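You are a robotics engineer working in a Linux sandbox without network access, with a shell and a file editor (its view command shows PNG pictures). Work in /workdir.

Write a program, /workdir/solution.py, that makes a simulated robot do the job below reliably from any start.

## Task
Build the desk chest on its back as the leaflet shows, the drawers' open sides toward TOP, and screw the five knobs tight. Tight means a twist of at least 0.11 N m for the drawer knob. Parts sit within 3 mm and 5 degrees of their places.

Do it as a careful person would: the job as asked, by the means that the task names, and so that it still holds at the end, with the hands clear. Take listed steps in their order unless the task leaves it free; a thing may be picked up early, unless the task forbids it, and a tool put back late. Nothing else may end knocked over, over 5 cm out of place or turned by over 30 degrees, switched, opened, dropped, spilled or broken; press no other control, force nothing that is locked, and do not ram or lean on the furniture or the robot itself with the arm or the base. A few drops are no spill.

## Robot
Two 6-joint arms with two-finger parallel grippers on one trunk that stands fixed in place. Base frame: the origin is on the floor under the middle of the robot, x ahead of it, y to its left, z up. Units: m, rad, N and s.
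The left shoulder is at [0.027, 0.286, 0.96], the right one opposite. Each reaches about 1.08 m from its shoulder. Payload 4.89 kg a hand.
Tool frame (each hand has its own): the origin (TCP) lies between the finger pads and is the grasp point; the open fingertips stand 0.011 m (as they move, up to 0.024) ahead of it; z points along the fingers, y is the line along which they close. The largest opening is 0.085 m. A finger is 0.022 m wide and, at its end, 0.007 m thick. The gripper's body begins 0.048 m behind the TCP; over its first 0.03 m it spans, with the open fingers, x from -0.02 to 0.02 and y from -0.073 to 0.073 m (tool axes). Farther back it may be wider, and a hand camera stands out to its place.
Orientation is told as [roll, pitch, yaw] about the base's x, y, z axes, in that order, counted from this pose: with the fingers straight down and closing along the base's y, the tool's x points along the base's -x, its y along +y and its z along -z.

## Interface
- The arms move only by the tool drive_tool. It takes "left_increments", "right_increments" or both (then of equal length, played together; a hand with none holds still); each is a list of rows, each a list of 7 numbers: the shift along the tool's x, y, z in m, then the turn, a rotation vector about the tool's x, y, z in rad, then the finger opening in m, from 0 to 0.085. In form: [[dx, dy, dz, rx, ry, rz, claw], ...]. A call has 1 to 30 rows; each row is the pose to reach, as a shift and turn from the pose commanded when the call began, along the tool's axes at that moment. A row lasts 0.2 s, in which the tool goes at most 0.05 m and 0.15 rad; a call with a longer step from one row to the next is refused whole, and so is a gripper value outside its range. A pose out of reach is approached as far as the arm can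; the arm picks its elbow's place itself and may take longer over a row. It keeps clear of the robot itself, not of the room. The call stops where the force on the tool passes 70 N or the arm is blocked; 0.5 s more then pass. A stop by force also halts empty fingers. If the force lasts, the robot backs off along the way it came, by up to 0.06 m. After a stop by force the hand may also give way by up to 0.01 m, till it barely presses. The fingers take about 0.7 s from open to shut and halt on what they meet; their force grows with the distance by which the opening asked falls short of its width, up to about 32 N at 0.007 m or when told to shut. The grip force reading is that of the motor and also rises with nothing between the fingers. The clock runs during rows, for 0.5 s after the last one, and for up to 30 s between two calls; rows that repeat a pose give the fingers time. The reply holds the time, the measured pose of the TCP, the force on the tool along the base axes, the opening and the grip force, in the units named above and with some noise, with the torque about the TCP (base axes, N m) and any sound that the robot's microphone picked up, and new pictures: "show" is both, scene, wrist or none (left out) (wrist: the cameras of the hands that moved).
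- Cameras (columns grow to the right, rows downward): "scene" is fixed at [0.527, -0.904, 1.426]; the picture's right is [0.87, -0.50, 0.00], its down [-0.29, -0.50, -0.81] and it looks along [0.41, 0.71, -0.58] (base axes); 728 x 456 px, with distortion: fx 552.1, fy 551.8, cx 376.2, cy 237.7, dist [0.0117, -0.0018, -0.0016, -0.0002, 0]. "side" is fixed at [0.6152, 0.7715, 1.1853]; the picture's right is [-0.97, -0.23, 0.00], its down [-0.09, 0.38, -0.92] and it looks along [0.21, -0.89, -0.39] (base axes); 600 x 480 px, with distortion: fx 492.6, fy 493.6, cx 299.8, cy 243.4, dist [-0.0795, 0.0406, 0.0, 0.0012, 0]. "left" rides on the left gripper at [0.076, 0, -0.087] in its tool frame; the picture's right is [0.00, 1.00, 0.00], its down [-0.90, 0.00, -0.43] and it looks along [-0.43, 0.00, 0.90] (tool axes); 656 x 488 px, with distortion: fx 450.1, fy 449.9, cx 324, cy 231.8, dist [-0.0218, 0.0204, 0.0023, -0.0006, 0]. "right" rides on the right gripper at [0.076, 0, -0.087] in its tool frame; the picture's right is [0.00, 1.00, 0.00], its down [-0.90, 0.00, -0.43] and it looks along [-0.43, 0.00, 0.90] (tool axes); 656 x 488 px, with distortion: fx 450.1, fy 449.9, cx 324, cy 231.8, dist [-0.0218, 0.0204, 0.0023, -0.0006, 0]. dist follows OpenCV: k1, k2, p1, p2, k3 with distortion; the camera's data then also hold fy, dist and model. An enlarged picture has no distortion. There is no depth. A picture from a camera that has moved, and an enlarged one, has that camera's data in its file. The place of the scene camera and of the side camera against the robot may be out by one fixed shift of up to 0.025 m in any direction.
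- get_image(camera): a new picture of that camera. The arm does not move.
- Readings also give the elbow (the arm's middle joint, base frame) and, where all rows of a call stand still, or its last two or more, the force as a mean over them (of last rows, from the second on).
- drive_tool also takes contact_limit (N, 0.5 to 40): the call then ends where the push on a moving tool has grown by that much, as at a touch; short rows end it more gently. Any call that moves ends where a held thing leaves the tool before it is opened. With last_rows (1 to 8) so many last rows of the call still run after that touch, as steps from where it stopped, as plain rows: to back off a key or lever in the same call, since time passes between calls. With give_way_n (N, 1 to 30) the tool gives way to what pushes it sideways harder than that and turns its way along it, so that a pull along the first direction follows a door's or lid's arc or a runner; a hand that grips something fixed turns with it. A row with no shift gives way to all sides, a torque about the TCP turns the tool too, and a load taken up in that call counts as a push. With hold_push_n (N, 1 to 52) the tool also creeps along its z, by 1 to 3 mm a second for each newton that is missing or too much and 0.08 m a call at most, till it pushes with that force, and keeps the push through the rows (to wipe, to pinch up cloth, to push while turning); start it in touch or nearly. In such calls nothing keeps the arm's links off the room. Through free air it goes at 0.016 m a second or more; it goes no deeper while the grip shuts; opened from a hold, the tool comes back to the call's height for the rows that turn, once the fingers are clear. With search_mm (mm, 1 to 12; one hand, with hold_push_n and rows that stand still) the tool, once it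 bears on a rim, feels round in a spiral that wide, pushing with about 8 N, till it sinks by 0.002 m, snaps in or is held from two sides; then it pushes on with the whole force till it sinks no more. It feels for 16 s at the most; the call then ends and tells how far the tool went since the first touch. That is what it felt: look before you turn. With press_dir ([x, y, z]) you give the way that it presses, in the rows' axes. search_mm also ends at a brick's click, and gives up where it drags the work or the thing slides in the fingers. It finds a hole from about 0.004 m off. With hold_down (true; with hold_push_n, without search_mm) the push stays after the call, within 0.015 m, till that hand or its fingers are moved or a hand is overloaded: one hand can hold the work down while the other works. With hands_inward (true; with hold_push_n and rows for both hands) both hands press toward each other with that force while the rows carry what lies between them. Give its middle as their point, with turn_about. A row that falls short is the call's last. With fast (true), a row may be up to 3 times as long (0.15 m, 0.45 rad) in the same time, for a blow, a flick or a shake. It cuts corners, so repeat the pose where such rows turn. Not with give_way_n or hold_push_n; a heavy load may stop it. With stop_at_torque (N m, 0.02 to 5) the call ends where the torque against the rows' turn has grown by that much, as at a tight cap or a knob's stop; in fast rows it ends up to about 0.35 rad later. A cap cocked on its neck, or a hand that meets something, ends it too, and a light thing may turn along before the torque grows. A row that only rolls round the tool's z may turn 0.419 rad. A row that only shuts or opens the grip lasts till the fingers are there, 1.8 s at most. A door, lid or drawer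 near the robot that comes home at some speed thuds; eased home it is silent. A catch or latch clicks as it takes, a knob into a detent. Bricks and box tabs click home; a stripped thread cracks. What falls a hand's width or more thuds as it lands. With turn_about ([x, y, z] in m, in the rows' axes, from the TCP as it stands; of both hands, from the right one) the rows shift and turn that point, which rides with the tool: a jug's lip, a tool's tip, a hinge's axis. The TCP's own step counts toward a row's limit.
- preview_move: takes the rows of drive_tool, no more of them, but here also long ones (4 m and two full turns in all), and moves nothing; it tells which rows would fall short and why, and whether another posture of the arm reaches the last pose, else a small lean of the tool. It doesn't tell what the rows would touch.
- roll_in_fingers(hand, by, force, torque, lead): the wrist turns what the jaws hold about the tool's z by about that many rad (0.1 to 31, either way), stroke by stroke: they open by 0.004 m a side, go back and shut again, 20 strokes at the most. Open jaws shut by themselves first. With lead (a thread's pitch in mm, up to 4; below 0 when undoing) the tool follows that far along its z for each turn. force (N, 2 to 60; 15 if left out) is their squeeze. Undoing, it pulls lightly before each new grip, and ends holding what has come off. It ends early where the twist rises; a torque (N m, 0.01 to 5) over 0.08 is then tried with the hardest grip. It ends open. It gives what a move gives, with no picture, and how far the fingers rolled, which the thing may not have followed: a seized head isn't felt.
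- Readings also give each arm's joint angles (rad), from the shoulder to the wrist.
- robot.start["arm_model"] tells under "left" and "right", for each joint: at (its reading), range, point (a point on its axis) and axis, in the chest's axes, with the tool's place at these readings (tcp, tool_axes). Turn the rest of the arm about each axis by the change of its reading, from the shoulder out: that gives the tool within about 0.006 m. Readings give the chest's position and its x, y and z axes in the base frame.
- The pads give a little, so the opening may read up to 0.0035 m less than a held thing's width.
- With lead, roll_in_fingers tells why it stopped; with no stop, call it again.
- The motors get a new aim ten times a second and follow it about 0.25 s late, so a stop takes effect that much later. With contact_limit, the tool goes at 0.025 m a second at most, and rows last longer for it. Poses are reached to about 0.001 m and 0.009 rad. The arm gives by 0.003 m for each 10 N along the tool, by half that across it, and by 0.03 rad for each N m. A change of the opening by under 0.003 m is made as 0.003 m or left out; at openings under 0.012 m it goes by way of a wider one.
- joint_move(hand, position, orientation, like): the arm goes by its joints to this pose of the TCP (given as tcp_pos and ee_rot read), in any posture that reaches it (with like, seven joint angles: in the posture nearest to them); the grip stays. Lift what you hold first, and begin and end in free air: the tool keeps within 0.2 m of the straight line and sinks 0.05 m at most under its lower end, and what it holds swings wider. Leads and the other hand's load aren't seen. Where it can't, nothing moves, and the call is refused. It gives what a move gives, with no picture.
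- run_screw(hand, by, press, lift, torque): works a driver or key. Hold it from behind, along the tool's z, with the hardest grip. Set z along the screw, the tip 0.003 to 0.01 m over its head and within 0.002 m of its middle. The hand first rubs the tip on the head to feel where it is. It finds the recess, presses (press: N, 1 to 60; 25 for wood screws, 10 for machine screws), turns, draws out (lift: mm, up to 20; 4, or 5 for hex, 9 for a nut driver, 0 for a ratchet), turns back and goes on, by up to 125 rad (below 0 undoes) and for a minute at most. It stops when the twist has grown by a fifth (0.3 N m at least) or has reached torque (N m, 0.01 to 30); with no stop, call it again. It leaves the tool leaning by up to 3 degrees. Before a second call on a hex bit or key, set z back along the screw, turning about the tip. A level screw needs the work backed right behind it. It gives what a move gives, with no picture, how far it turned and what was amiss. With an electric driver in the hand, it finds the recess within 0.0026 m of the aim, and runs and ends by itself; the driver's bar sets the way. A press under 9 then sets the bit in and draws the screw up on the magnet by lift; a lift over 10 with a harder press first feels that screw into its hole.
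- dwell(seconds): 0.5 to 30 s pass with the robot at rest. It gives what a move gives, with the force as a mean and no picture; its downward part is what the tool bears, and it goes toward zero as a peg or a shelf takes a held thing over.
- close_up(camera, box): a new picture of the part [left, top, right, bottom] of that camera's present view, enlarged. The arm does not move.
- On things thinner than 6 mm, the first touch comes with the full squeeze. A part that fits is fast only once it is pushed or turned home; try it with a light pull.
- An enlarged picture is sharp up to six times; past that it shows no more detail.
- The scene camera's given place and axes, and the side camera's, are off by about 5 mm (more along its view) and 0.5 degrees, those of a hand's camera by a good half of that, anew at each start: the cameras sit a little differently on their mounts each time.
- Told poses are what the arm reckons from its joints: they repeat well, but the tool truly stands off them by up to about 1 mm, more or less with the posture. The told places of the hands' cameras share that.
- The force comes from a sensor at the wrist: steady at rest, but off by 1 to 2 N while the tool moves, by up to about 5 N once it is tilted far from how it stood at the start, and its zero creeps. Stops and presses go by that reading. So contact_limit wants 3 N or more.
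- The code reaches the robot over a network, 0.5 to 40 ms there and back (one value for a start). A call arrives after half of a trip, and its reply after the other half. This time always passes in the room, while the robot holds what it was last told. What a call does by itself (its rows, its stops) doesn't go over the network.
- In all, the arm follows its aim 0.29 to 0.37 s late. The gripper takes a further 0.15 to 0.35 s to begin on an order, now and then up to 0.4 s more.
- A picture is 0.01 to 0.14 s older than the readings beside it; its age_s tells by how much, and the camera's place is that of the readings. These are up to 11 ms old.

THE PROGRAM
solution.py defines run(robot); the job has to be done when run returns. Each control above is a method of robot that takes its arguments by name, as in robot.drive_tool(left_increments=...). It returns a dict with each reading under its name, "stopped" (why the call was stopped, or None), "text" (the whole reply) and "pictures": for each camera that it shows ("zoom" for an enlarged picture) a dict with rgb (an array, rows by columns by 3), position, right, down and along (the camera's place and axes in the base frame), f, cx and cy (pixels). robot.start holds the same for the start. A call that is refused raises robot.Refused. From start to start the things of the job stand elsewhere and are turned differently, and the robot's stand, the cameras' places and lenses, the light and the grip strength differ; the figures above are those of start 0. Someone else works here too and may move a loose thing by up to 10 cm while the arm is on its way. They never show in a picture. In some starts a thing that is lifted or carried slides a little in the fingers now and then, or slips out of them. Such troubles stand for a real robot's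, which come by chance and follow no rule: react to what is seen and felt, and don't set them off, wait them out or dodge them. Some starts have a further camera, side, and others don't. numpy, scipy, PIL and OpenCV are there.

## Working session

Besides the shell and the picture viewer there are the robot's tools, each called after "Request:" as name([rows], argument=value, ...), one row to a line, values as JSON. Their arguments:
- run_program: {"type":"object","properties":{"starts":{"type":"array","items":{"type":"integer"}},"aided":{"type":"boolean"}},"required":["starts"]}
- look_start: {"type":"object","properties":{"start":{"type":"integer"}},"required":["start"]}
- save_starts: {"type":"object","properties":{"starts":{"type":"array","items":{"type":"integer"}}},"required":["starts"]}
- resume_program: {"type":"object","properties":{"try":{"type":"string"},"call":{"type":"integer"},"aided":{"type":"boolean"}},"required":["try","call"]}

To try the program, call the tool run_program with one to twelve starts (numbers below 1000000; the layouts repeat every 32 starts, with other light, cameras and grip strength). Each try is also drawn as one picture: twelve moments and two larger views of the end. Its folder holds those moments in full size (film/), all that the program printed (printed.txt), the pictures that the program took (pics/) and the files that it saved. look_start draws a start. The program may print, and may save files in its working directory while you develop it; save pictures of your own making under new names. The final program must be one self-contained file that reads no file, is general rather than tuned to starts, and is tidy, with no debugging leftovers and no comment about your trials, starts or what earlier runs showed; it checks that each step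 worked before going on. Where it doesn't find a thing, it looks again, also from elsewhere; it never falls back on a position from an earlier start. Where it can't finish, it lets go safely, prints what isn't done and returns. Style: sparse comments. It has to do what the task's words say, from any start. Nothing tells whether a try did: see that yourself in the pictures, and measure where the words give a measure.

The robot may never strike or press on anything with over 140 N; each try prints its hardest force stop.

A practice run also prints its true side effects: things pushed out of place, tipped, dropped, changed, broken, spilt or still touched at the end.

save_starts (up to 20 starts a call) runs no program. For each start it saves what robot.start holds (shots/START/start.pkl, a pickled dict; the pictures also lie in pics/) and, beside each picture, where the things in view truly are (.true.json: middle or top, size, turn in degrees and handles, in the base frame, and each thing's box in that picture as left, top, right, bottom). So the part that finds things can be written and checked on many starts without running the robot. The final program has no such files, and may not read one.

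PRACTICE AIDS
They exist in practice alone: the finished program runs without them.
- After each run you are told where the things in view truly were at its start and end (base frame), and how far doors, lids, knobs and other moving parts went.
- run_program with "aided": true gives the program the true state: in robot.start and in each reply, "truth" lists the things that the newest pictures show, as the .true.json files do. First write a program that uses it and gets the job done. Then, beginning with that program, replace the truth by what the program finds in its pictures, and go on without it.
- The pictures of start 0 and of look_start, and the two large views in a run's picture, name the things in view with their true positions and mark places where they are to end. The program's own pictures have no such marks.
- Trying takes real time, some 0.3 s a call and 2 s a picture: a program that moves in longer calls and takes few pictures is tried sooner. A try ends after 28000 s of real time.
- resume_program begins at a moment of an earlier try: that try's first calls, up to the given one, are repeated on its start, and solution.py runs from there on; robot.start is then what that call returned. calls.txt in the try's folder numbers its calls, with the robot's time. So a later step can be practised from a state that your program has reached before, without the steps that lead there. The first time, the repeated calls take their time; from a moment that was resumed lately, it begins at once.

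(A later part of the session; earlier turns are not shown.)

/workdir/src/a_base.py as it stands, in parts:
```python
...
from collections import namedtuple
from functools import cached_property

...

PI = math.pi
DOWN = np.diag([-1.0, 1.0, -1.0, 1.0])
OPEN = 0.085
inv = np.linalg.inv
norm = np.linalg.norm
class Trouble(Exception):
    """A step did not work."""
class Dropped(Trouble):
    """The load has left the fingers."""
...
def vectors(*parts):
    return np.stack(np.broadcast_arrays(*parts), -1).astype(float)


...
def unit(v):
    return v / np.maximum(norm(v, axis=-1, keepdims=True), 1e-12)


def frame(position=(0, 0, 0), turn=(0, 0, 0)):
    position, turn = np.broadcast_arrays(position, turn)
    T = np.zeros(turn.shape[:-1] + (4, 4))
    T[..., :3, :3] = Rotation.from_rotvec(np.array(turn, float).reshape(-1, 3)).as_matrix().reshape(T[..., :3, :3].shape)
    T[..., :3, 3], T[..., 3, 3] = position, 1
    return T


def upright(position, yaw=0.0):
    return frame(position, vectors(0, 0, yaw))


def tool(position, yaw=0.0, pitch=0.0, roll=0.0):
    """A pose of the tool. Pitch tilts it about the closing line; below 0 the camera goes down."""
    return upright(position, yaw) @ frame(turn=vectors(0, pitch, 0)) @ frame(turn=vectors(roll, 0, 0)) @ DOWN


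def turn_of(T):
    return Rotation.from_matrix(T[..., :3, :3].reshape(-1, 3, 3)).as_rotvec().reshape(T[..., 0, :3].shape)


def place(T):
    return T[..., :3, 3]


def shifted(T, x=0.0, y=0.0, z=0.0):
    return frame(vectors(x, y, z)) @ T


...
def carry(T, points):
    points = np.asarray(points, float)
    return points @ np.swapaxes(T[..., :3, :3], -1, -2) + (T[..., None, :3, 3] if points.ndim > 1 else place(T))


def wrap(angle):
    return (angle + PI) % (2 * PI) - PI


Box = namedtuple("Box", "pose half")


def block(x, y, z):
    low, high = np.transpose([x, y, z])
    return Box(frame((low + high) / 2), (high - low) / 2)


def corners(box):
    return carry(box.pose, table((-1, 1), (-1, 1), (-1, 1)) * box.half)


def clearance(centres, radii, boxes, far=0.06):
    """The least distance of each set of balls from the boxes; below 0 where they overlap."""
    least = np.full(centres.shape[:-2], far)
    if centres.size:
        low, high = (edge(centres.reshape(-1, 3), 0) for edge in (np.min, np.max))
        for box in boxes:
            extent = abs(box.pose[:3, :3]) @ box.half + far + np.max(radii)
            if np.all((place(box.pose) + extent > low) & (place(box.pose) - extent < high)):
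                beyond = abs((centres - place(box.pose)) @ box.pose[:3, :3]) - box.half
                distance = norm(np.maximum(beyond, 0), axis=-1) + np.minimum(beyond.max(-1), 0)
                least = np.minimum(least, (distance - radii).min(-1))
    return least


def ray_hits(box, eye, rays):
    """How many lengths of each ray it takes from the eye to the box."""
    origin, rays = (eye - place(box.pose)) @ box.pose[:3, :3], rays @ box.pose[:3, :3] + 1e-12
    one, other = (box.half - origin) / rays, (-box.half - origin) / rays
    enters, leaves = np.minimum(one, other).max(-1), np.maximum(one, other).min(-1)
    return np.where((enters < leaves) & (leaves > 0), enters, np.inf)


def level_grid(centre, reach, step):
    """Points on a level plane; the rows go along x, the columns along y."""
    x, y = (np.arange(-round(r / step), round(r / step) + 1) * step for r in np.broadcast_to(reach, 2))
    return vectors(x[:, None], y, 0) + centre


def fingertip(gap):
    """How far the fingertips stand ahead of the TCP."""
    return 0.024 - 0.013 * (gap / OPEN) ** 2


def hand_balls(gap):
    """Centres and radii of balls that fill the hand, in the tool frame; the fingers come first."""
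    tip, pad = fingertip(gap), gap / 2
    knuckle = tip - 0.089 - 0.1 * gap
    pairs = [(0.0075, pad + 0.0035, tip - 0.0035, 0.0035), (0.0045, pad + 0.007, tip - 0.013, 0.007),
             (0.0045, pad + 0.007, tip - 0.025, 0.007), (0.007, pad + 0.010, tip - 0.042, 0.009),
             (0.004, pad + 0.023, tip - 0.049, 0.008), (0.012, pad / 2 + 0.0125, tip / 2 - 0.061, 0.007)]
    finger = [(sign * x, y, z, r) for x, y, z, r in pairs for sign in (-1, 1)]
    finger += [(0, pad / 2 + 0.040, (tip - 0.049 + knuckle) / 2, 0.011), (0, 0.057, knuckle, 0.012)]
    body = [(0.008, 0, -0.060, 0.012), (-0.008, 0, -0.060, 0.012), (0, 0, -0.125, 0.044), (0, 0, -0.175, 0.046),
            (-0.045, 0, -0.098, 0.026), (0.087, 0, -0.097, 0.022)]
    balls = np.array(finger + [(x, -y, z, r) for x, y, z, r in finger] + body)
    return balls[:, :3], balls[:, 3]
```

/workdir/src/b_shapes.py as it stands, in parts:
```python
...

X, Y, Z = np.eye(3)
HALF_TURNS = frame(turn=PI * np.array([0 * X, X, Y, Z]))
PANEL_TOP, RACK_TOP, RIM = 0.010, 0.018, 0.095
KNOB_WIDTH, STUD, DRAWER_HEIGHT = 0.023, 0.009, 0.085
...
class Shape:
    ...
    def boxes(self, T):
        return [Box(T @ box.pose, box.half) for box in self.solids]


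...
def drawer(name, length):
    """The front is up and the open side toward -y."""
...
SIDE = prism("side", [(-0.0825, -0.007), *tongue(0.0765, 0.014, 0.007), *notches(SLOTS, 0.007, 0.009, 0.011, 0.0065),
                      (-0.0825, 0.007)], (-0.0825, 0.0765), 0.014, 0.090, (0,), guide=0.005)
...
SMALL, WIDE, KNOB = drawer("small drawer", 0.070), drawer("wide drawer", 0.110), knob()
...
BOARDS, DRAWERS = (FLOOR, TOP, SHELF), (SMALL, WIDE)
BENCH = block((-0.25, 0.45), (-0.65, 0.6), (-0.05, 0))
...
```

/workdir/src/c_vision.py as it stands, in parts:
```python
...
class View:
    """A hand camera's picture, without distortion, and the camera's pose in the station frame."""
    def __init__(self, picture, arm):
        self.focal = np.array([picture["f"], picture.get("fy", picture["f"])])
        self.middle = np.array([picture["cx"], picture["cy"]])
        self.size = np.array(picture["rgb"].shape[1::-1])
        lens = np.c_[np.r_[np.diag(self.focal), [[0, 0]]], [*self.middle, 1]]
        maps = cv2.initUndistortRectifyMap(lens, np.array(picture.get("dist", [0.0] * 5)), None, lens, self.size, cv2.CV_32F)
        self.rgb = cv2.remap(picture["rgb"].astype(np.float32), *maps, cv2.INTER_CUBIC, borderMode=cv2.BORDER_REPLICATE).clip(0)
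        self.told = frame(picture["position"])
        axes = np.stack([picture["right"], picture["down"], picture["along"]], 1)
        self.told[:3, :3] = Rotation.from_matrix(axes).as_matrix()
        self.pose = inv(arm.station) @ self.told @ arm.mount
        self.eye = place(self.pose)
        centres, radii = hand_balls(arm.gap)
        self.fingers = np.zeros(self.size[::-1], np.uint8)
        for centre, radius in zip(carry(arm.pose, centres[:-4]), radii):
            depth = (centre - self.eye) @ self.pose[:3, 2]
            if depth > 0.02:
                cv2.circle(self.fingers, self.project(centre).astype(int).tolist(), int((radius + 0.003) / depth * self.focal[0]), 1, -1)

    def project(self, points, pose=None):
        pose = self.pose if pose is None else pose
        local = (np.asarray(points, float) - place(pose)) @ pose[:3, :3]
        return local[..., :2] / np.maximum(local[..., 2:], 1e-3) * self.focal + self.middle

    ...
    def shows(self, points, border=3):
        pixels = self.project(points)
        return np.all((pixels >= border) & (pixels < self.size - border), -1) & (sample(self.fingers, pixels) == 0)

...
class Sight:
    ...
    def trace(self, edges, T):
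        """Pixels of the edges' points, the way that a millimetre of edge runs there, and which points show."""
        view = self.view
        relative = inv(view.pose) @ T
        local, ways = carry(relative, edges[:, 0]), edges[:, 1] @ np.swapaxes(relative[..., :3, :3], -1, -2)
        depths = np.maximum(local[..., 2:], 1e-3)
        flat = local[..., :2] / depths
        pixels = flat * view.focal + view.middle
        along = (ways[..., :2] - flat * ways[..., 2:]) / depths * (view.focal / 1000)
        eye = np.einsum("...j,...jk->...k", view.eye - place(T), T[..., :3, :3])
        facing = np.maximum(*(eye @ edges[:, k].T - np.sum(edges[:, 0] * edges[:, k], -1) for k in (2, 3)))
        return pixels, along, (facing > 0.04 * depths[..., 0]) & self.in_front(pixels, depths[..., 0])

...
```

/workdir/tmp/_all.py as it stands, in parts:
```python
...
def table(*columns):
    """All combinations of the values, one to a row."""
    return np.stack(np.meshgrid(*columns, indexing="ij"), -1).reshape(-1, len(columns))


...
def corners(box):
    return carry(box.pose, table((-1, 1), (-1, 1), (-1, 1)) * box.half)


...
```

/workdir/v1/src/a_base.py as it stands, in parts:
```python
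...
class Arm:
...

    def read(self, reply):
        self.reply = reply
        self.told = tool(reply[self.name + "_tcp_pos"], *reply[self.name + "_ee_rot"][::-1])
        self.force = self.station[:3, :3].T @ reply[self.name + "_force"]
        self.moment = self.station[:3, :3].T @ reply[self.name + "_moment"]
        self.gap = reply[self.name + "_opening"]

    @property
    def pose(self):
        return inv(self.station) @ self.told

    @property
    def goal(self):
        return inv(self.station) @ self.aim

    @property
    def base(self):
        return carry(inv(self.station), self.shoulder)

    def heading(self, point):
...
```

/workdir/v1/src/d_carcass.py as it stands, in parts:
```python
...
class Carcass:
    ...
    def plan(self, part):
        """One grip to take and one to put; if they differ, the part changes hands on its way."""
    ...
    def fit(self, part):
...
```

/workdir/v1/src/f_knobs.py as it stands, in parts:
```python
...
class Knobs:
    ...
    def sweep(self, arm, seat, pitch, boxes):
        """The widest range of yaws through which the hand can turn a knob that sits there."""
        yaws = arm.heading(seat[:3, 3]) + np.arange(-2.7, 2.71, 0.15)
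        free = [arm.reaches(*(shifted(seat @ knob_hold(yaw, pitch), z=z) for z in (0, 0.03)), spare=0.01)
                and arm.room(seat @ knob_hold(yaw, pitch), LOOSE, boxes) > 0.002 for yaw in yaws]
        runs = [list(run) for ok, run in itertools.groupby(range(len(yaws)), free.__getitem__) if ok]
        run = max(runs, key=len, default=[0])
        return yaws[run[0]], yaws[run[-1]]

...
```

```bash
cd /workdir; python3 - <<'P'
import re
s=open('src/a_base.py').read()
a=s.index('def clearance('); b=s.index('def ray_hits(')
s=s[:a]+'''def clearance(centres, radii, boxes, far=0.06):
    """The least distance of each set of balls from the boxes; below 0 where they overlap."""
    sets = centres.reshape(-1, *centres.shape[-2:])
    least, reach = np.full(len(sets), far), np.reshape(radii, (-1, 1)) + far
    low, high = (sets - reach).min(1), (sets + reach).max(1)
    for box in boxes:
        extent = abs(box.pose[:3, :3]) @ box.half
        near = np.all((place(box.pose) + extent > low) & (place(box.pose) - extent < high), 1)
        if near.any():
            x, y, z = abs(box.pose[:3, :3].T @ (sets[near] - place(box.pose)).reshape(-1, 3).T) - box.half[:, None]
            distance = np.sqrt(sum(np.maximum(v, 0) ** 2 for v in (x, y, z))) + np.minimum(np.maximum(np.maximum(x, y), z), 0)
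            least[near] = np.minimum(least[near], (distance.reshape(-1, sets.shape[1]) - radii).min(1))
    return least.reshape(centres.shape[:-2])


def headroom(centres, radii, boxes, margin, step=0.005, most=0.3):
    """How far each set of balls has to rise to clear the boxes by the margin."""
    rise, low = np.zeros(len(centres)), np.arange(len(centres))
    while len(low):
        short = margin - clearance(centres[low] + rise[low, None, None] * Z, radii, boxes, margin)
        rise[low] += np.maximum(short, step) * (short > 1e-4)
        low = low[(short > 1e-4) & (rise[low] <= most)]
    return rise


'''+s[b:]
a=s.index('def hand_balls(')
s=s[:a]+'''def hand_balls(gap, slack=0.0):
    """Centres and radii of balls that fill the hand as it shuts by the slack to the gap; the fingers come first."""
    tip, pad = fingertip(gap), np.minimum(gap + slack, OPEN) / 2
    knuckle = tip - 0.089 - 0.1 * gap
    pairs = [(0.0075, pad + 0.0035, tip - 0.0035, 0.0035), (0.0045, pad + 0.007, tip - 0.013, 0.007),
             (0.0045, pad + 0.007, tip - 0.025, 0.007), (0.007, pad + 0.010, tip - 0.042, 0.009),
             (0.004, pad + 0.023, tip - 0.049, 0.008), (0.012, pad / 2 + 0.0125, tip / 2 - 0.061, 0.007)]
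    finger = [(sign * x, y, z, r) for x, y, z, r in pairs for sign in (-1, 1)]
    finger += [(0, pad / 2 + 0.040, (tip - 0.049 + knuckle) / 2, 0.011), (0, 0.057, knuckle, 0.012)]
    body = [(0.008, 0, -0.060, 0.012), (-0.008, 0, -0.060, 0.012), (0, 0, -0.125, 0.044), (0, 0, -0.175, 0.046),
            (-0.045, 0, -0.098, 0.026), (0.087, 0, -0.097, 0.022)]
    balls = finger + [(x, -y, z, r) for x, y, z, r in finger] + body
    return np.stack([vectors(x + 0 * pad, y, z) for x, y, z, _ in balls], -2), np.array([ball[3] for ball in balls])
'''
s=s.replace('''def wrap(angle):
    return (angle + PI) % (2 * PI) - PI
''','''def wrap(angle):
    return (angle + PI) % (2 * PI) - PI


def yaw_of(T):
    """The part of a pose's turn that is about the upright."""
    return math.atan2(T[1, 0] - T[0, 1], T[0, 0] + T[1, 1])


def between(start, end, step, swing, turns=0):
    """Poses along a straight line, without its start; the yaw goes the short way, plus some whole turns."""
    yaw = yaw_of(end @ inv(start)) + 2 * PI * turns
    tilt, shift = turn_of(upright(0 * Z, -yaw) @ end @ inv(start)), place(end) - place(start)
    count = max(1, math.ceil(max(norm(shift) / step, math.hypot(yaw, norm(tilt)) / swing) - 0.01))
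    shares = np.arange(1, count + 1) / count
    poses = upright(0 * Z, shares * yaw) @ frame(turn=shares[:, None] * tilt) @ start
    poses[:, :3, 3] = place(start) + shares[:, None] * shift
    return poses
''')
s=s.replace('''PI = math.pi
''','''PI = math.pi
X, Y, Z = np.eye(3)
''').replace("from functools import cached_property","from functools import cached_property, lru_cache")
open('src/a_base.py','w').write(s)
s=open('src/b_shapes.py').read()
s=s.replace("X, Y, Z = np.eye(3)\n","")
open('src/b_shapes.py','w').write(s)
s=open('src/c_vision.py').read()
s=s.replace("        self.eye = place(self.pose)\n","")
s=s.replace("    def project(self, points, pose=None):","    @property\n    def eye(self):\n        return place(self.pose)\n\n    def project(self, points, pose=None):")
open('src/c_vision.py','w').write(s)
P
cat > src/d_arm.py <<'P'


# ---------------------------------------------------------------- the arms

BLANKET = block((-0.6, 0.6), (-0.9, 0.9), (-0.1, 0.1))  # an empty hand travels over all that may stand on the bench
DETOURS = [(0, 0), (-0.04, 0), (-0.1, 0), (-0.2, 0), (-0.3, 0), (-0.1, 0.1), (-0.1, -0.1), (0, 0.1), (0, -0.1), (0.06, 0)]


def camera_pose(target, distance, heading, dip):
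    """The pose of the tool from which its camera looks at the target."""
    along = np.array([math.cos(heading) * math.cos(dip), math.sin(heading) * math.cos(dip), -math.sin(dip)])
    return tool(target - along * distance, heading, dip + 0.444 - PI / 2) @ frame((-0.076, 0, 0.087))


def backed(T, by=0.05):
    return T @ frame(-by * Z)


class Arm:
    """While it has a load, hold is the pose of the tool in the load's frame."""

    def __init__(self, robot, name):
        self.robot, self.name = robot, name
        self.side = 1 if name == "left" else -1
        self.shoulder = np.array([0.06, 0.42 * self.side, 0.96])
        self.station, self.mount = frame((0.85, 0, 0.74)), np.eye(4)
        self.claw, self.load, self.hold = OPEN, None, None
        self.read(robot.start)
        self.aim = self.told

    def read(self, reply):
        self.reply = reply
        self.told = tool(reply[self.name + "_tcp_pos"], *reply[self.name + "_ee_rot"][::-1])
        self.force = self.station[:3, :3].T @ reply[self.name + "_force"]
        self.moment = self.station[:3, :3].T @ reply[self.name + "_moment"]
        self.gap = reply[self.name + "_opening"]

    @property
    def pose(self):
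        return inv(self.station) @ self.told

    @property
    def goal(self):
        return inv(self.station) @ self.aim

    @property
    def base(self):
        return carry(inv(self.station), self.shoulder)

    def heading(self, point):
        return math.atan2(point[1] - self.base[1], point[0] - self.base[0])

    def posture(self, T):
        """The reach to spare, or -1 where a joint is out of its range, and the places of the wrist's three joints."""
        T = self.station @ T
        wrist = place(T) - 0.242 * T[..., :3, 2] - self.shoulder
        offset = self.side * np.arcsin(0.134 / np.maximum(norm(wrist[..., :2], axis=-1), 0.2))
        azimuth = np.arctan2(wrist[..., 1], wrist[..., 0]) + offset
        across = vectors(-np.sin(azimuth), np.cos(azimuth), 0)
        link = np.cross(T[..., :3, 2], across)
        spin = np.arctan2(*(-np.sum(T[..., :3, k] * link, -1) for k in (1, 0)))
        knee = wrist - 0.1 * unit(link)
        joints = np.stack([wrist, knee, knee + self.side * 0.134 * across], -2)
        spare = 0.817 - norm(joints[..., 2, :], axis=-1)
        able = (norm(link, axis=-1) > 0.4) & (abs(spin) < 2.9) & (spare < 0.52) & (self.side * wrist[..., 1] > -0.7)
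        return np.where(able, spare, -1), carry(inv(self.station), joints + self.shoulder)

    def spare(self, T):
        return self.posture(T)[0]

    def balls(self, T, gap, slack=0.0):
        centres, radii = hand_balls(gap, slack)
        return np.concatenate([carry(T, centres), self.posture(T)[1]], -2), np.r_[radii, [0.062] * 3]

    def room(self, T, gap, boxes, slack=0.0, far=0.02):
        return clearance(*self.balls(T, gap, slack), boxes, far)

    def drive(self, poses, claw=None, **options):
        """Runs through the poses. Tells whether a touch ended the move."""
        claws = np.broadcast_to(self.claw if claw is None else claw, len(poses))
        self.claw = claws[-1]
        for first in range(0, len(poses), 30):
            steps = inv(self.goal) @ np.array(poses[first:first + 30])
            rows = np.round(np.c_[place(steps), turn_of(steps), claws[first:first + 30]], 4)
            self.read(self.robot.drive_tool(**{self.name + "_increments": rows.tolist()}, **options))
            start, self.aim = self.aim, self.aim @ frame(rows[-1, :3], rows[-1, 3:6])
            why = self.reply["stopped"]
            if why and "as far along as the tool got" in why:
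                way = unit(place(self.aim) - place(start))
                self.aim = frame(way * (way @ (place(self.told) - place(self.aim)))) @ self.aim
                return True
            if why:
                self.aim = self.told
                if "left the tool" in why:
                    raise Dropped("a part slipped out of the fingers")
                if "torque grew" in why:
                    return True
                raise Trouble(f"the {self.name} arm stopped: {why}")
        if norm(place(self.told) - place(self.aim)) > 0.02:
            self.aim = self.told
            raise Trouble(f"the {self.name} arm fell short")
        return False

    def move(self, *poses, step=0.04, swing=0.13, stay=0, **options):
        path = [self.goal]
        for T in poses:
            path.extend(between(path[-1], T, step, swing))
        return self.drive(path[1:] + path[-1:] * stay, **options)

    def grip(self, claw):
        self.drive([self.goal], claw=min(claw, OPEN))

    def rest(self, rows=4):
        """Stands still, for steady readings."""
        self.drive([self.goal] * rows)

    def settle(self, T, lever=0.05):
        """Moves to T and takes out what the joints fall short of it."""
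        self.move(T)
        for attempt in range(5):
            miss = inv(T) @ self.pose
            if math.hypot(norm(place(miss)), lever * norm(turn_of(miss))) < 0.0008 + 0.0001 * attempt:
                break
            self.aim = self.told
            self.move(T)

    def route(self, start, end, boxes, load=None):
        """A way over the boxes, or None. A load, given as points in the tool frame, is carried as low as may be."""
        step, margin = (0.04, 0.03) if load is None else (0.02, 0.02)
        routes = []
        for (x, y), turns in itertools.product(DETOURS, (0, 1, -1)):
            stops = [start, shifted(start, x, y), shifted(end, x, y), end]
            legs = [between(a, b, step, 0.125, n) for a, b, n in zip(stops, stops[1:], (0, turns, 0))]
            path = np.concatenate([[start], *legs, [end]] if x or y else [[start], legs[1], [end]])
            if self.spare(path[1:]).min() < -0.1:
                continue
            if load is not None:
                path[:, 2, 3] = min(start[2, 3], end[2, 3])
            centres, radii = self.balls(path, self.gap if load is not None else OPEN)
            if load is None:
                needed = path[:, 2, 3] + headroom(centres, radii, boxes + [BLANKET], margin)
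            else:
                centres, radii = np.concatenate([centres, carry(path, load)], 1), np.r_[radii, [0.004] * len(load)]
                needed = path[:, 2, 3] + headroom(centres, radii, boxes, margin)
            needed[[0, -2]] = np.maximum(needed[[0, -2]], (start[2, 3], end[2, 3]))
            count = np.arange(len(path))
            path[:, 2, 3] = np.max(needed - 0.04 * np.maximum(abs(count[:, None] - count) - 0.5, 0), 1)
            path[-1] = end
            if self.spare(path[1:]).min() >= min(0.002, self.spare(start) - 0.003) and needed.max() < 0.75:
                if load is None:
                    return path
                middles = carry(path, load.mean(0))
                off_bench = clearance(middles[:, None] * (1, 1, 0), 0, [BENCH]) > 0
                routes.append((np.sum(0.02 + carry(path, load)[..., 2].min(1) + off_bench), len(routes), path))
        return min(routes)[2] if routes else None

    def travel(self, end, boxes, **options):
        load = self.load and carry(inv(self.hold), self.load.shape.core)
        path = self.route(self.goal, end, boxes, load)
        if path is None:
            raise Trouble(f"the {self.name} arm has no way to {np.round(place(end), 3)}")
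        self.move(*path[int(np.allclose(path[0], self.goal)):], step=0.048, swing=0.14, **options)
        lag = inv(self.aim) @ self.told
        self.aim = self.aim @ frame(0.3 * place(lag), 0.3 * turn_of(lag))

    def look(self):
        return View(self.robot.get_image(camera=self.name)["pictures"][self.name], self)
P
cat > src/e_station.py <<'P'


# ---------------------------------------------------------------- the station

SCREWS = np.array([(-0.0048 + a * 0.028, b * 0.1506, 0.0096) for a in (-1, 1) for b in (-1, 1)]
                  + [(0.0028 + a * 0.1041, b * 0.038, 0.0096) for a in (-1, 1) for b in (-1, 1)]
                  + [(-0.0148, 0.197, 0.0185), (-0.0148, 0.443, 0.0185), (-0.1928, 0.197, 0.0185)])


P
sed -n '/^def spot_station/,$p' v1/src/b_station.py | python3 -c "
import sys
s=sys.stdin.read()
s=s.replace('view, place, within','view, spot, within').replace('near the place','near the spot').replace('shows(place','shows(spot').replace('level_grid(place','level_grid(spot').replace('grid - place','grid - spot')
s=s[:s.index('def locate_station')]
s=s.replace('    fit = least_squares','    fit = least_squares').replace('''frame(fit.x[6:9], fit.x[9:])
''','''frame(fit.x[6:9], fit.x[9:])
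    for view in views:
        view.pose = inv(arm.station) @ view.told @ arm.mount
''').replace('''        view.pose = inv(arm.station) @ view.told @ arm.mount
        found =''','''        found =''').replace('arm.mount[:3, 3]','place(arm.mount)').replace('arm.station[:3, 3]','place(arm.station)')
print(s.rstrip())
" >> src/e_station.py; grep -h "stopped in row" runs/023_start1/log.txt | head -3 | cut -c1-400; python3 - <<'P'
import pickle,glob
print(open(glob.glob('/workdir/runs/023_start6/printed.txt')[0]).read()[:600])
P
```

```text
  186 l t315 17 [ 0.0269 -0.0001  0.1014] [-0.  -0.4  0. ] e [ 0.3 -0.1  4.   2.4 -0.  -1.1] F [ 1.5 -1.8  0.8] M [0.3  0.17 0.13] g 0.0099 m0.028 stopped in row 17 (left hand): the force on the tool changed by as much as was asked; the commanded pose now lies on the row's line, as far along as the tool got 
  401 r t685 8 [0.0267 0.0419 0.1275] [ 1.79 -0.1   0.  ] e [ 0.4 -0.3  8.4 -2.   0.5  3.7] F [0.5 0.4 1.1] M [-0.08  0.05  0.02] g 0.0224 m0.026 stopped in row 7 (right hand): the force on the tool changed by as much as was asked; the commanded pose now lies on the row's line, as far along as the tool got 
  435 r t822 29 [0.0263 0.0589 0.1271] [ 1.27 -0.1  -0.  ] e [  -0.    -3.3    1.1    0.1   -5.8 2336.5] F [-0.2  0.7  0. ] M [-0.11 -0.03 -0.04] g 0.0229 m0.032 stopped in row 6 (right hand): the torque grew by the amount asked; the commanded pose is now the measured one stopped in row 6 (right hand): the torque grew by the amount asked; the commanded pose is now the measured one
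FAIL the left arm stopped: stopped in row 5 (left hand): the held thing left the tool; the commanded pose is now the measured one
```

```bash
cd /workdir; cat > src/f_plan.py <<'P'


# ---------------------------------------------------------------- holds and plans

SLACK = 0.010  # the least by which the fingers open wider than what they take
PAD = table(np.linspace(-0.009, 0.009, 5), 0, -np.arange(0.0015, 0.036, 0.004))
QUARTER_TURNS = frame(turn=PI / 2 * np.array([0 * X, X, -X, Y, -Y, 2 * X]))
EXTRA_MOVE = 1.0

Grip = namedtuple("Grip", "arm pose hold width tool")
Plan = namedtuple("Plan", "cost take put seat meeting", defaults=(None, None))


class Holds(namedtuple("Holds", "pose width lever cost")):
    """Poses of the tool on a shape; the lever leads from the pads to the shape's middle, in the tool's axes."""

    def some(self, index):
        return Holds(*(field[index] for field in self))

    def varied(self, costs, count):
        """The cheapest holds, none much like another."""
        costs, chosen = costs.copy(), []
        while len(chosen) < count and costs.min() < np.inf:
            chosen.append(costs.argmin())
            costs[norm(self.pose - self.pose[chosen[-1]], axis=1) @ (2, 0, 6, 60) < 1] = np.inf
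        return np.array(chosen, int)


def holds_at(poses, width, touches, costs):
    levers = -np.einsum("...j,...jk->...k", touches, poses[:, :3, :3])
    return Holds(poses, np.full(len(poses), width), levers, costs + np.zeros(len(poses)))


def pinches(shape, box, axis):
    """The holds with the pads on the two faces of the box that lie across the axis."""
    axes = box.pose.copy()
    axes[:3, :3] = np.roll(axes[:3, :3], 1 - axis, 1)
    half = np.roll(box.half, 1 - axis)
    width, steps = 2 * half[1], np.clip(half / 5, 0.002, 0.02)
    u, v = (step * np.arange(-n, n + 1) for step, n in zip(steps[::2], ((half + 0.008) // steps)[::2]))
    u, v, angle, flip = table(u, v, np.arange(48) * PI / 24, (0, PI)).T
    tips = axes @ frame(vectors(u, 0, v), vectors(0, angle, 0)) @ upright(0 * Z, flip)
    centres, radii = hand_balls(width, SLACK)
    rest = slice(None) if width < OPEN - SLACK else abs(centres[:, 1]) - radii > width / 2 + 1
    tips = tips[clearance(carry(backed(tips, fingertip(width)), centres), radii, shape.solids, 0.01) > min(0.002, (OPEN - width) / 2 - 0.001)]
    touching = [clearance(carry(tips, PAD + way * (half[1] - 0.001) * Y)[..., None, :], 0, shape.solids, 0.001) < 0 for way in (-1, 1)]
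    share = np.sqrt(touching[0].mean(1) * touching[1].mean(1))
    keep = share > 0.06
    weights = (touching[0] | touching[1])[keep, :, None]
    touches = np.sum(carry(tips[keep], PAD) * weights, 1) / weights.sum(1)
    return holds_at(backed(tips[keep], fingertip(width)), width, touches, 0.15 / share[keep] + 2 * (width > OPEN - SLACK) + 0.5 * (box is not shape.body))


def stud_holds():
    """A corner of each pad on the stud of a drawer."""
    yaw, pitch = table(np.arange(24) * PI / 12, np.r_[-11:-3, 4:12] / 10).T
    corner = vectors(0.0025 * (1 / np.tan(pitch) - np.tan(pitch)), 0, DRAWER_HEIGHT / 2 + 0.001)
    poses = upright(0 * Z, yaw) @ tool(corner, 0, pitch) @ frame(vectors(0.011 * np.sign(pitch), 0, -fingertip(0.006)))
    return holds_at(poses, 0.006, DRAWER_HEIGHT / 2 * Z, 2)


def knob_hold(pitch, aside=0.0, bite=0.006):
    return tool(0.0035 * Z, 0, pitch) @ frame(vectors(aside, 0, bite - fingertip(KNOB_WIDTH)))


@lru_cache
def holds_of(shape):
    if shape is KNOB:
        pitch, aside, bite = table(np.arange(-31, 32) / 10, np.arange(-2, 3) * 0.003, (0.004, 0.006, 0.009)).T
        return holds_at(knob_hold(pitch, aside, bite), KNOB_WIDTH, 0.0035 * Z, 100 * abs(aside) + 0.3 * (bite != 0.006))
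    groups = [pinches(shape, shape.body, axis) for axis in range(3) if 2 * shape.body.half[axis] < OPEN + 1e-6]
    if shape in DRAWERS:
        groups += [pinches(shape, wall, wall.half.argmin()) for wall in shape.solids[:-1] if wall.half.argmin() != 1] + [stud_holds()]
    return Holds(*map(np.concatenate, zip(*groups)))


def effort(tools, levers, room):
    """The cost of a tilted hand, a load off its middle and little room."""
    overhang = norm(np.einsum("...jk,...k->...j", tools[..., :2, :3], levers), axis=-1)
    tilt = np.arccos(np.clip(-tools[..., 2, 2], -1, 1))
    return np.where(room > 0.0012, tilt ** 2 + 150 * overhang ** 2 + 0.002 / np.clip(room, 0.001, 0.02), np.inf)


@lru_cache
def rests_of(shape):
    """The poses in which the shape can be set down, and what each hold costs in each of them on an open bench."""
    holds, poses, costs = holds_of(shape), [], []
    centres, radii = hand_balls(holds.width, SLACK)
    for turn in QUARTER_TURNS:
        size = abs(turn[:3, :3]) @ shape.body.half
        T = shifted(turn, z=size[2])
        if size[2] < 9 * size.min() and min(corners(box)[:, 2].min() for box in shape.boxes(T)) > -0.001:
            tools = T @ holds.pose
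            room = np.min(carry(tools, centres)[..., 2] - radii, 1)
            poses.append(T)
            costs.append(effort(tools, holds.lever, room * (tools[:, 2, 2] < -0.25)) + 0.04 * size[2] / size.min())
    return np.array(poses), np.array(costs)


def raised(tools, by):
    return shifted(tools, z=np.maximum(by, 0.16 - tools[..., 2, 3]))


def leaning(tools, lean):
    """The tool's poses on a board that is tipped toward the robot, to be within reach."""
    tipped = frame(turn=-lean * Y) @ tools
    tipped[..., :3, 3] = place(tools) - 0.04 * lean * X
    return tipped


def ready(shape, T):
    """Drawers and knobs go in only from where they stand upright, as only then are they seen well enough."""
    return T[..., 2, 2] > (0.97 if shape is KNOB or shape in DRAWERS else -2)


class Planner:
    """Chooses how to get a thing into one of the seats: at once, from hand to hand, or by way of a free spot."""

    def __init__(self, bench, thing, seats):
        self.bench, self.thing, self.seats = bench, thing, seats
        self.shape, self.holds, self.boxes = thing.shape, holds_of(thing.shape), bench.boxes(thing)
        self.takes = {arm: self.ways_to_take(arm) for arm in bench.arms}
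        self.puts = {arm: np.array([self.put_costs(arm, seat) + 0.3 * rank for rank, seat in enumerate(seats)]) for arm in bench.arms}

    def strain(self, arm, tools, holds, lift=0.0, fall=0.0):
        """What it costs the arm to work at each pose; the load may be let go as far over its place as it may fall."""
        costs = np.full(tools.shape[:-2], np.inf)
        at = np.array(np.nonzero(tools[..., 2, 2] < 0.1))
        T = tools[tuple(at)]
        spare = np.minimum.reduce([arm.spare(T), arm.spare(raised(backed(T), 0)), arm.spare(shifted(T, z=lift))])
        at, T, spare = at[:, spare > 0.005], T[spare > 0.005], spare[spare > 0.005]
        centres, radii = arm.balls(T, holds.width[at[-1]], SLACK)
        rise = headroom(centres, radii, self.boxes, 0.003, 0.004, fall) if fall > 0.004 else np.zeros(len(T))
        room = clearance(centres + rise[:, None, None] * Z, radii, self.boxes, 0.02) * (rise <= fall)
        shun = sum(3 * (norm(T - tried, axis=1) @ (1, 0, 3, 50) < 1) for tried in self.bench.failed)
        costs[tuple(at)] = effort(T, holds.lever[at[-1]], room) + 0.004 / spare + 8 * rise + shun
        return costs

    def ways_to_take(self, arm):
        """For each hold: the cost, the thing's pose in the likeness that suits best, and the tool's pose."""
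        poses = self.thing.pose @ (SPINS if self.shape is KNOB else self.shape.turns)
        tools = poses[:, None] @ self.holds.pose
        turned_over = 0.5 * (np.arange(len(poses))[:, None] > 0) * (self.shape is not KNOB)
        costs = self.strain(arm, tools, self.holds, 0.04) + turned_over
        if self.shape in BOARDS and abs(self.thing.pose[0, 1]) > 0.95:
            for lean in np.arange(0.04, 0.3, 0.03):
                if costs.min() > 2 + 20 * lean:
                    tipped = leaning(poses[:, None] @ self.holds.pose, lean)
                    others = self.strain(arm, tipped, self.holds, 0.04) + turned_over + 20 * lean
                    tools[others < costs], costs = tipped[others < costs], np.minimum(others, costs)
        best = costs.argmin(0), np.arange(costs.shape[1])
        return costs[best] + self.holds.cost, poses[best[0]], tools[best]

    def put_costs(self, arm, seat):
        if self.shape is not KNOB:
            tools = seat.pose @ self.holds.pose
            costs = self.strain(arm, tools, self.holds, self.shape.guide + 0.025, self.shape.guide / 3)
            return np.where(tools[:, 2, 2] < -0.4, costs, np.inf)
        costs = np.full(len(self.holds.cost), np.inf)
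        for k in np.nonzero((self.holds.cost == 0) & (self.holds.pose[:, 2, 2] < -0.69) & (self.holds.pose[:, 0, 2] >= 0))[0]:
            low, high = sweep(arm, seat.pose, self.holds.pose[k], self.boxes)
            if high - low > 1.2:
                costs[k] = 1.5 / (high - low)
        return costs

    def take(self, arm, k):
        _, poses, tools = self.takes[arm]
        return Grip(arm, poses[k], self.holds.pose[k], self.holds.width[k], tools[k])

    def grip_at(self, arm, k, pose):
        return Grip(arm, pose, self.holds.pose[k], self.holds.width[k], pose @ self.holds.pose[k])

    def direct(self):
        for arm in self.bench.arms:
            costs = self.takes[arm][0] + self.puts[arm]
            n, k = np.unravel_index(costs.argmin(), costs.shape)
            if ready(self.shape, self.thing.pose):
                yield Plan(costs[n, k], self.take(arm, k), self.grip_at(arm, k, self.seats[n].pose), self.seats[n])

    def by_way_of_bench(self):
        holds, (rests, rest_costs) = self.holds, rests_of(self.shape)
        puts = {arm: costs.min(0) + holds.cost for arm, costs in self.puts.items()}
        last = np.where(ready(self.shape, rests), np.min(rest_costs + np.minimum(*puts.values()), 1), np.inf)
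        to_come = np.minimum(last, 20)
        for _ in range(3):
            to_come = np.minimum(to_come, [np.min(costs + rest_costs + holds.cost + to_come[:, None]) + EXTRA_MOVE for costs in rest_costs])
        options = [(self.takes[arm][0] + rest_costs[n] + to_come[n], arm, n) for arm in self.bench.arms for n in range(len(rests))]
        for hoped, arm, n in sorted(options, key=lambda option: option[0].min())[:4]:
            first = holds.varied(hoped, 5)
            poses, costs = self.bench.free_spots(self.thing, rests[n])
            if not len(first) or not len(poses):
                continue
            costs = costs[:, None] + self.strain(arm, poses[:, None] @ holds.pose[first], holds.some(first), 0.04) + self.takes[arm][0][first]
            poses, costs = poses[costs.min(1) < np.inf], costs[costs.min(1) < np.inf]
            after = np.full(len(poses), 30 if last[n] <= to_come[n] else to_come[n], float)
            for other, put in puts.items():
                second = holds.varied(rest_costs[n] + put, 8)
                if len(second) and last[n] <= to_come[n]:
                    again = self.strain(other, poses[:, None] @ holds.pose[second], holds.some(second), 0.04) + put[second]
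                    after = np.minimum(after, again.min(1))
            if len(poses):
                costs += after[:, None] + EXTRA_MOVE
                spot, k = np.unravel_index(costs.argmin(), costs.shape)
                yield Plan(costs[spot, k], self.take(arm, first[k]), self.grip_at(arm, first[k], poses[spot]))

    def hand_to_hand(self):
        holds, middle = self.holds, np.mean([arm.base for arm in self.bench.arms], 0)
        x, z, yaw, tilt = table((0.58, 0.66), (0.13, 0.17, 0.21), np.arange(8) * PI / 4, (0, 0.8, -0.8)).T
        meetings = upright(vectors(middle[0] + x, middle[1], z), yaw) @ frame(turn=vectors(tilt, 0, 0))
        meetings = meetings[clearance(carry(meetings, self.shape.core), 0, self.boxes) > 0.03]
        for giver, taker in itertools.permutations(self.bench.arms):
            puts = self.puts[taker].min(0) + holds.cost
            first, second = holds.varied(self.takes[giver][0], 12), holds.varied(puts, 60)
            if not (len(first) and len(second) and len(meetings)):
                continue
            tools = meetings[:, None] @ holds.pose[first], meetings[:, None] @ holds.pose[second]
            gives = self.strain(giver, tools[0], holds.some(first)) + self.takes[giver][0][first]
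            gets = self.strain(taker, tools[1], holds.some(second)) + puts[second]
            costs = gives[:, :, None] + gets[:, None] + 10 * meetings[:, 2, 3, None, None]
            for m, a, b in np.transpose(np.unravel_index(np.argsort(costs, None)[:20000], costs.shape)):
                if costs[m, a, b] == np.inf:
                    break
                one, radii = giver.balls(tools[0][m, a], holds.width[first[a]], 0.02)
                other, _ = taker.balls(tools[1][m, b], holds.width[second[b]], 0.02)
                apart = norm(one[:, None] - other, axis=-1) - radii[:, None] - radii
                if apart.min() > 0.02 and giver.side * (one[-3, 1] - other[-3, 1]) > 0.25:
                    seat = self.seats[self.puts[taker][:, second[b]].argmin()]
                    yield Plan(costs[m, a, b] + EXTRA_MOVE, self.take(giver, first[a]), self.grip_at(taker, second[b], seat.pose), seat, meetings[m])
                    break

    def best(self, aside=False):
        plans = []
        for ways, enough in [(self.by_way_of_bench, 0)] if aside else [(self.direct, 3), (self.by_way_of_bench, 9), (self.hand_to_hand, 0)]:
            if ways != self.hand_to_hand or self.shape is SIDE or self.shape in BOARDS:
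                plans += [plan for plan in ways() if plan.cost < np.inf]
            if any(plan.cost < enough for plan in plans):
                break
        return min(plans, key=lambda plan: plan.cost, default=None)


def sweep(arm, seat, hold, boxes):
    """The widest range of yaws through which the hand can turn a knob that sits there."""
    yaws = arm.heading(place(seat)) + np.arange(-2.7, 2.71, 0.15)
    tools = upright(place(seat), yaws) @ hold
    free = (np.minimum(arm.spare(tools), arm.spare(shifted(tools, z=0.03))) > 0.01) & (arm.room(tools, KNOB_WIDTH, boxes, SLACK) > 0.002)
    run = max((list(run) for able, run in itertools.groupby(range(len(yaws)), free.__getitem__) if able), key=len, default=[0])
    return yaws[run[0]], yaws[run[-1]]
P
sed -i '/    rest = slice(None) if width/d' src/f_plan.py
sed -i 's/^HALF_TURNS = .*/&\nSPINS = upright(0 * Z, np.arange(36) * PI \/ 18)/' src/b_shapes.py
python3 - <<'P'
import json,glob
for n in range(16):
    names={}
    for f in glob.glob(f'/workdir/shots/{n}/pics/*.true.json'):
        d=json.load(open(f)); d=d if isinstance(d,list) else d['things']
        for t in d:
            if not any(k in t['name'] for k in ('chest','drawer')): names[t['name']]=t.get('centre') or t.get('top')
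    print(n,names)
P
python3 -c "
import json,glob
d=json.load(open(glob.glob('/workdir/shots/0/pics/*scene.true.json')[0]));d=d if isinstance(d,list) else d['things']
for t in d: print({k:v for k,v in t.items() if k!='box'})" | cut -c1-230 | head -20
```

```text
0 {}
1 {}
2 {}
3 {}
4 {}
5 {}
6 {}
7 {}
8 {}
9 {}
10 {}
11 {}
12 {}
13 {}
14 {}
15 {}
{'name': 'chest side', 'centre': [0.79, 0.32, 0.789], 'size': [0.014, 0.165, 0.09], 'yaw': 90.0, 'tilt': 180, 'foot_top_z': [0.744, 0.834]}
{'name': 'chest side', 'centre': [0.789, 0.265, 0.789], 'size': [0.014, 0.165, 0.09], 'yaw': -90.0, 'tilt': 0, 'foot_top_z': [0.744, 0.834]}
{'name': 'chest top', 'centre': [0.96, 0.22, 0.787], 'size': [0.245, 0.012, 0.085], 'yaw': -90.0, 'tilt': 0, 'foot_top_z': [0.744, 0.829]}
{'name': 'chest shelf', 'centre': [1.01, 0.22, 0.787], 'size': [0.245, 0.012, 0.085], 'yaw': -90.0, 'tilt': 0, 'foot_top_z': [0.744, 0.829]}
{'name': 'chest floor', 'centre': [0.91, 0.22, 0.787], 'size': [0.245, 0.012, 0.085], 'yaw': -90.0, 'tilt': 0, 'foot_top_z': [0.744, 0.829]}
{'name': 'drawer divider', 'centre': [0.835, 0.21, 0.786], 'size': [0.01, 0.056, 0.085], 'yaw': -90.0, 'tilt': 0, 'foot_top_z': [0.744, 0.829]}
{'name': 'drawer divider', 'centre': [0.835, 0.158, 0.786], 'size': [0.01, 0.056, 0.085], 'yaw': -90.0, 'tilt': 0, 'foot_top_z': [0.744, 0.829]}
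{'name': 'drawer divider', 'centre': [0.835, 0.106, 0.786], 'size': [0.01, 0.056, 0.085], 'yaw': -90.0, 'tilt': 0, 'foot_top_z': [0.744, 0.829]}
{'name': 'chest foot', 'centre': [0.74, 0.195, 0.787], 'size': [0.028, 0.02, 0.085], 'yaw': -90.0, 'tilt': 0, 'foot_top_z': [0.744, 0.829]}
{'name': 'chest foot', 'centre': [0.74, 0.125, 0.787], 'size': [0.028, 0.02, 0.085], 'yaw': -90.0, 'tilt': 0, 'foot_top_z': [0.744, 0.829]}
{'name': 'small drawer', 'centre': [1.075, -0.25, 0.787], 'size': [0.07, 0.05, 0.094], 'yaw': -55.0, 'tilt': 0, 'foot_top_z': [0.74, 0.834]}
{'name': 'small drawer', 'centre': [0.794, -0.46, 0.787], 'size': [0.07, 0.05, 0.094], 'yaw': 157.0, 'tilt': 0, 'foot_top_z': [0.74, 0.834]}
{'name': 'small drawer', 'centre': [0.903, -0.335, 0.787], 'size': [0.07, 0.05, 0.094], 'yaw': -67.0, 'tilt': 0, 'foot_top_z': [0.74, 0.834]}
{'name': 'wide drawer', 'centre': [1.073, -0.386, 0.787], 'size': [0.11, 0.05, 0.094], 'yaw': -89.0, 'tilt': 0, 'foot_top_z': [0.74, 0.834]}
{'name': 'wide drawer', 'centre': [0.961, -0.44, 0.787], 'size': [0.11, 0.05, 0.094], 'yaw': -156.0, 'tilt': 0, 'foot_top_z': [0.74, 0.834]}
{'name': 'drawer knob', 'centre': [0.785, -0.311, 0.751], 'size': [0.023, 0.023, 0.023], 'yaw': 155.0, 'tilt': 0, 'foot_top_z': [0.74, 0.763]}
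```

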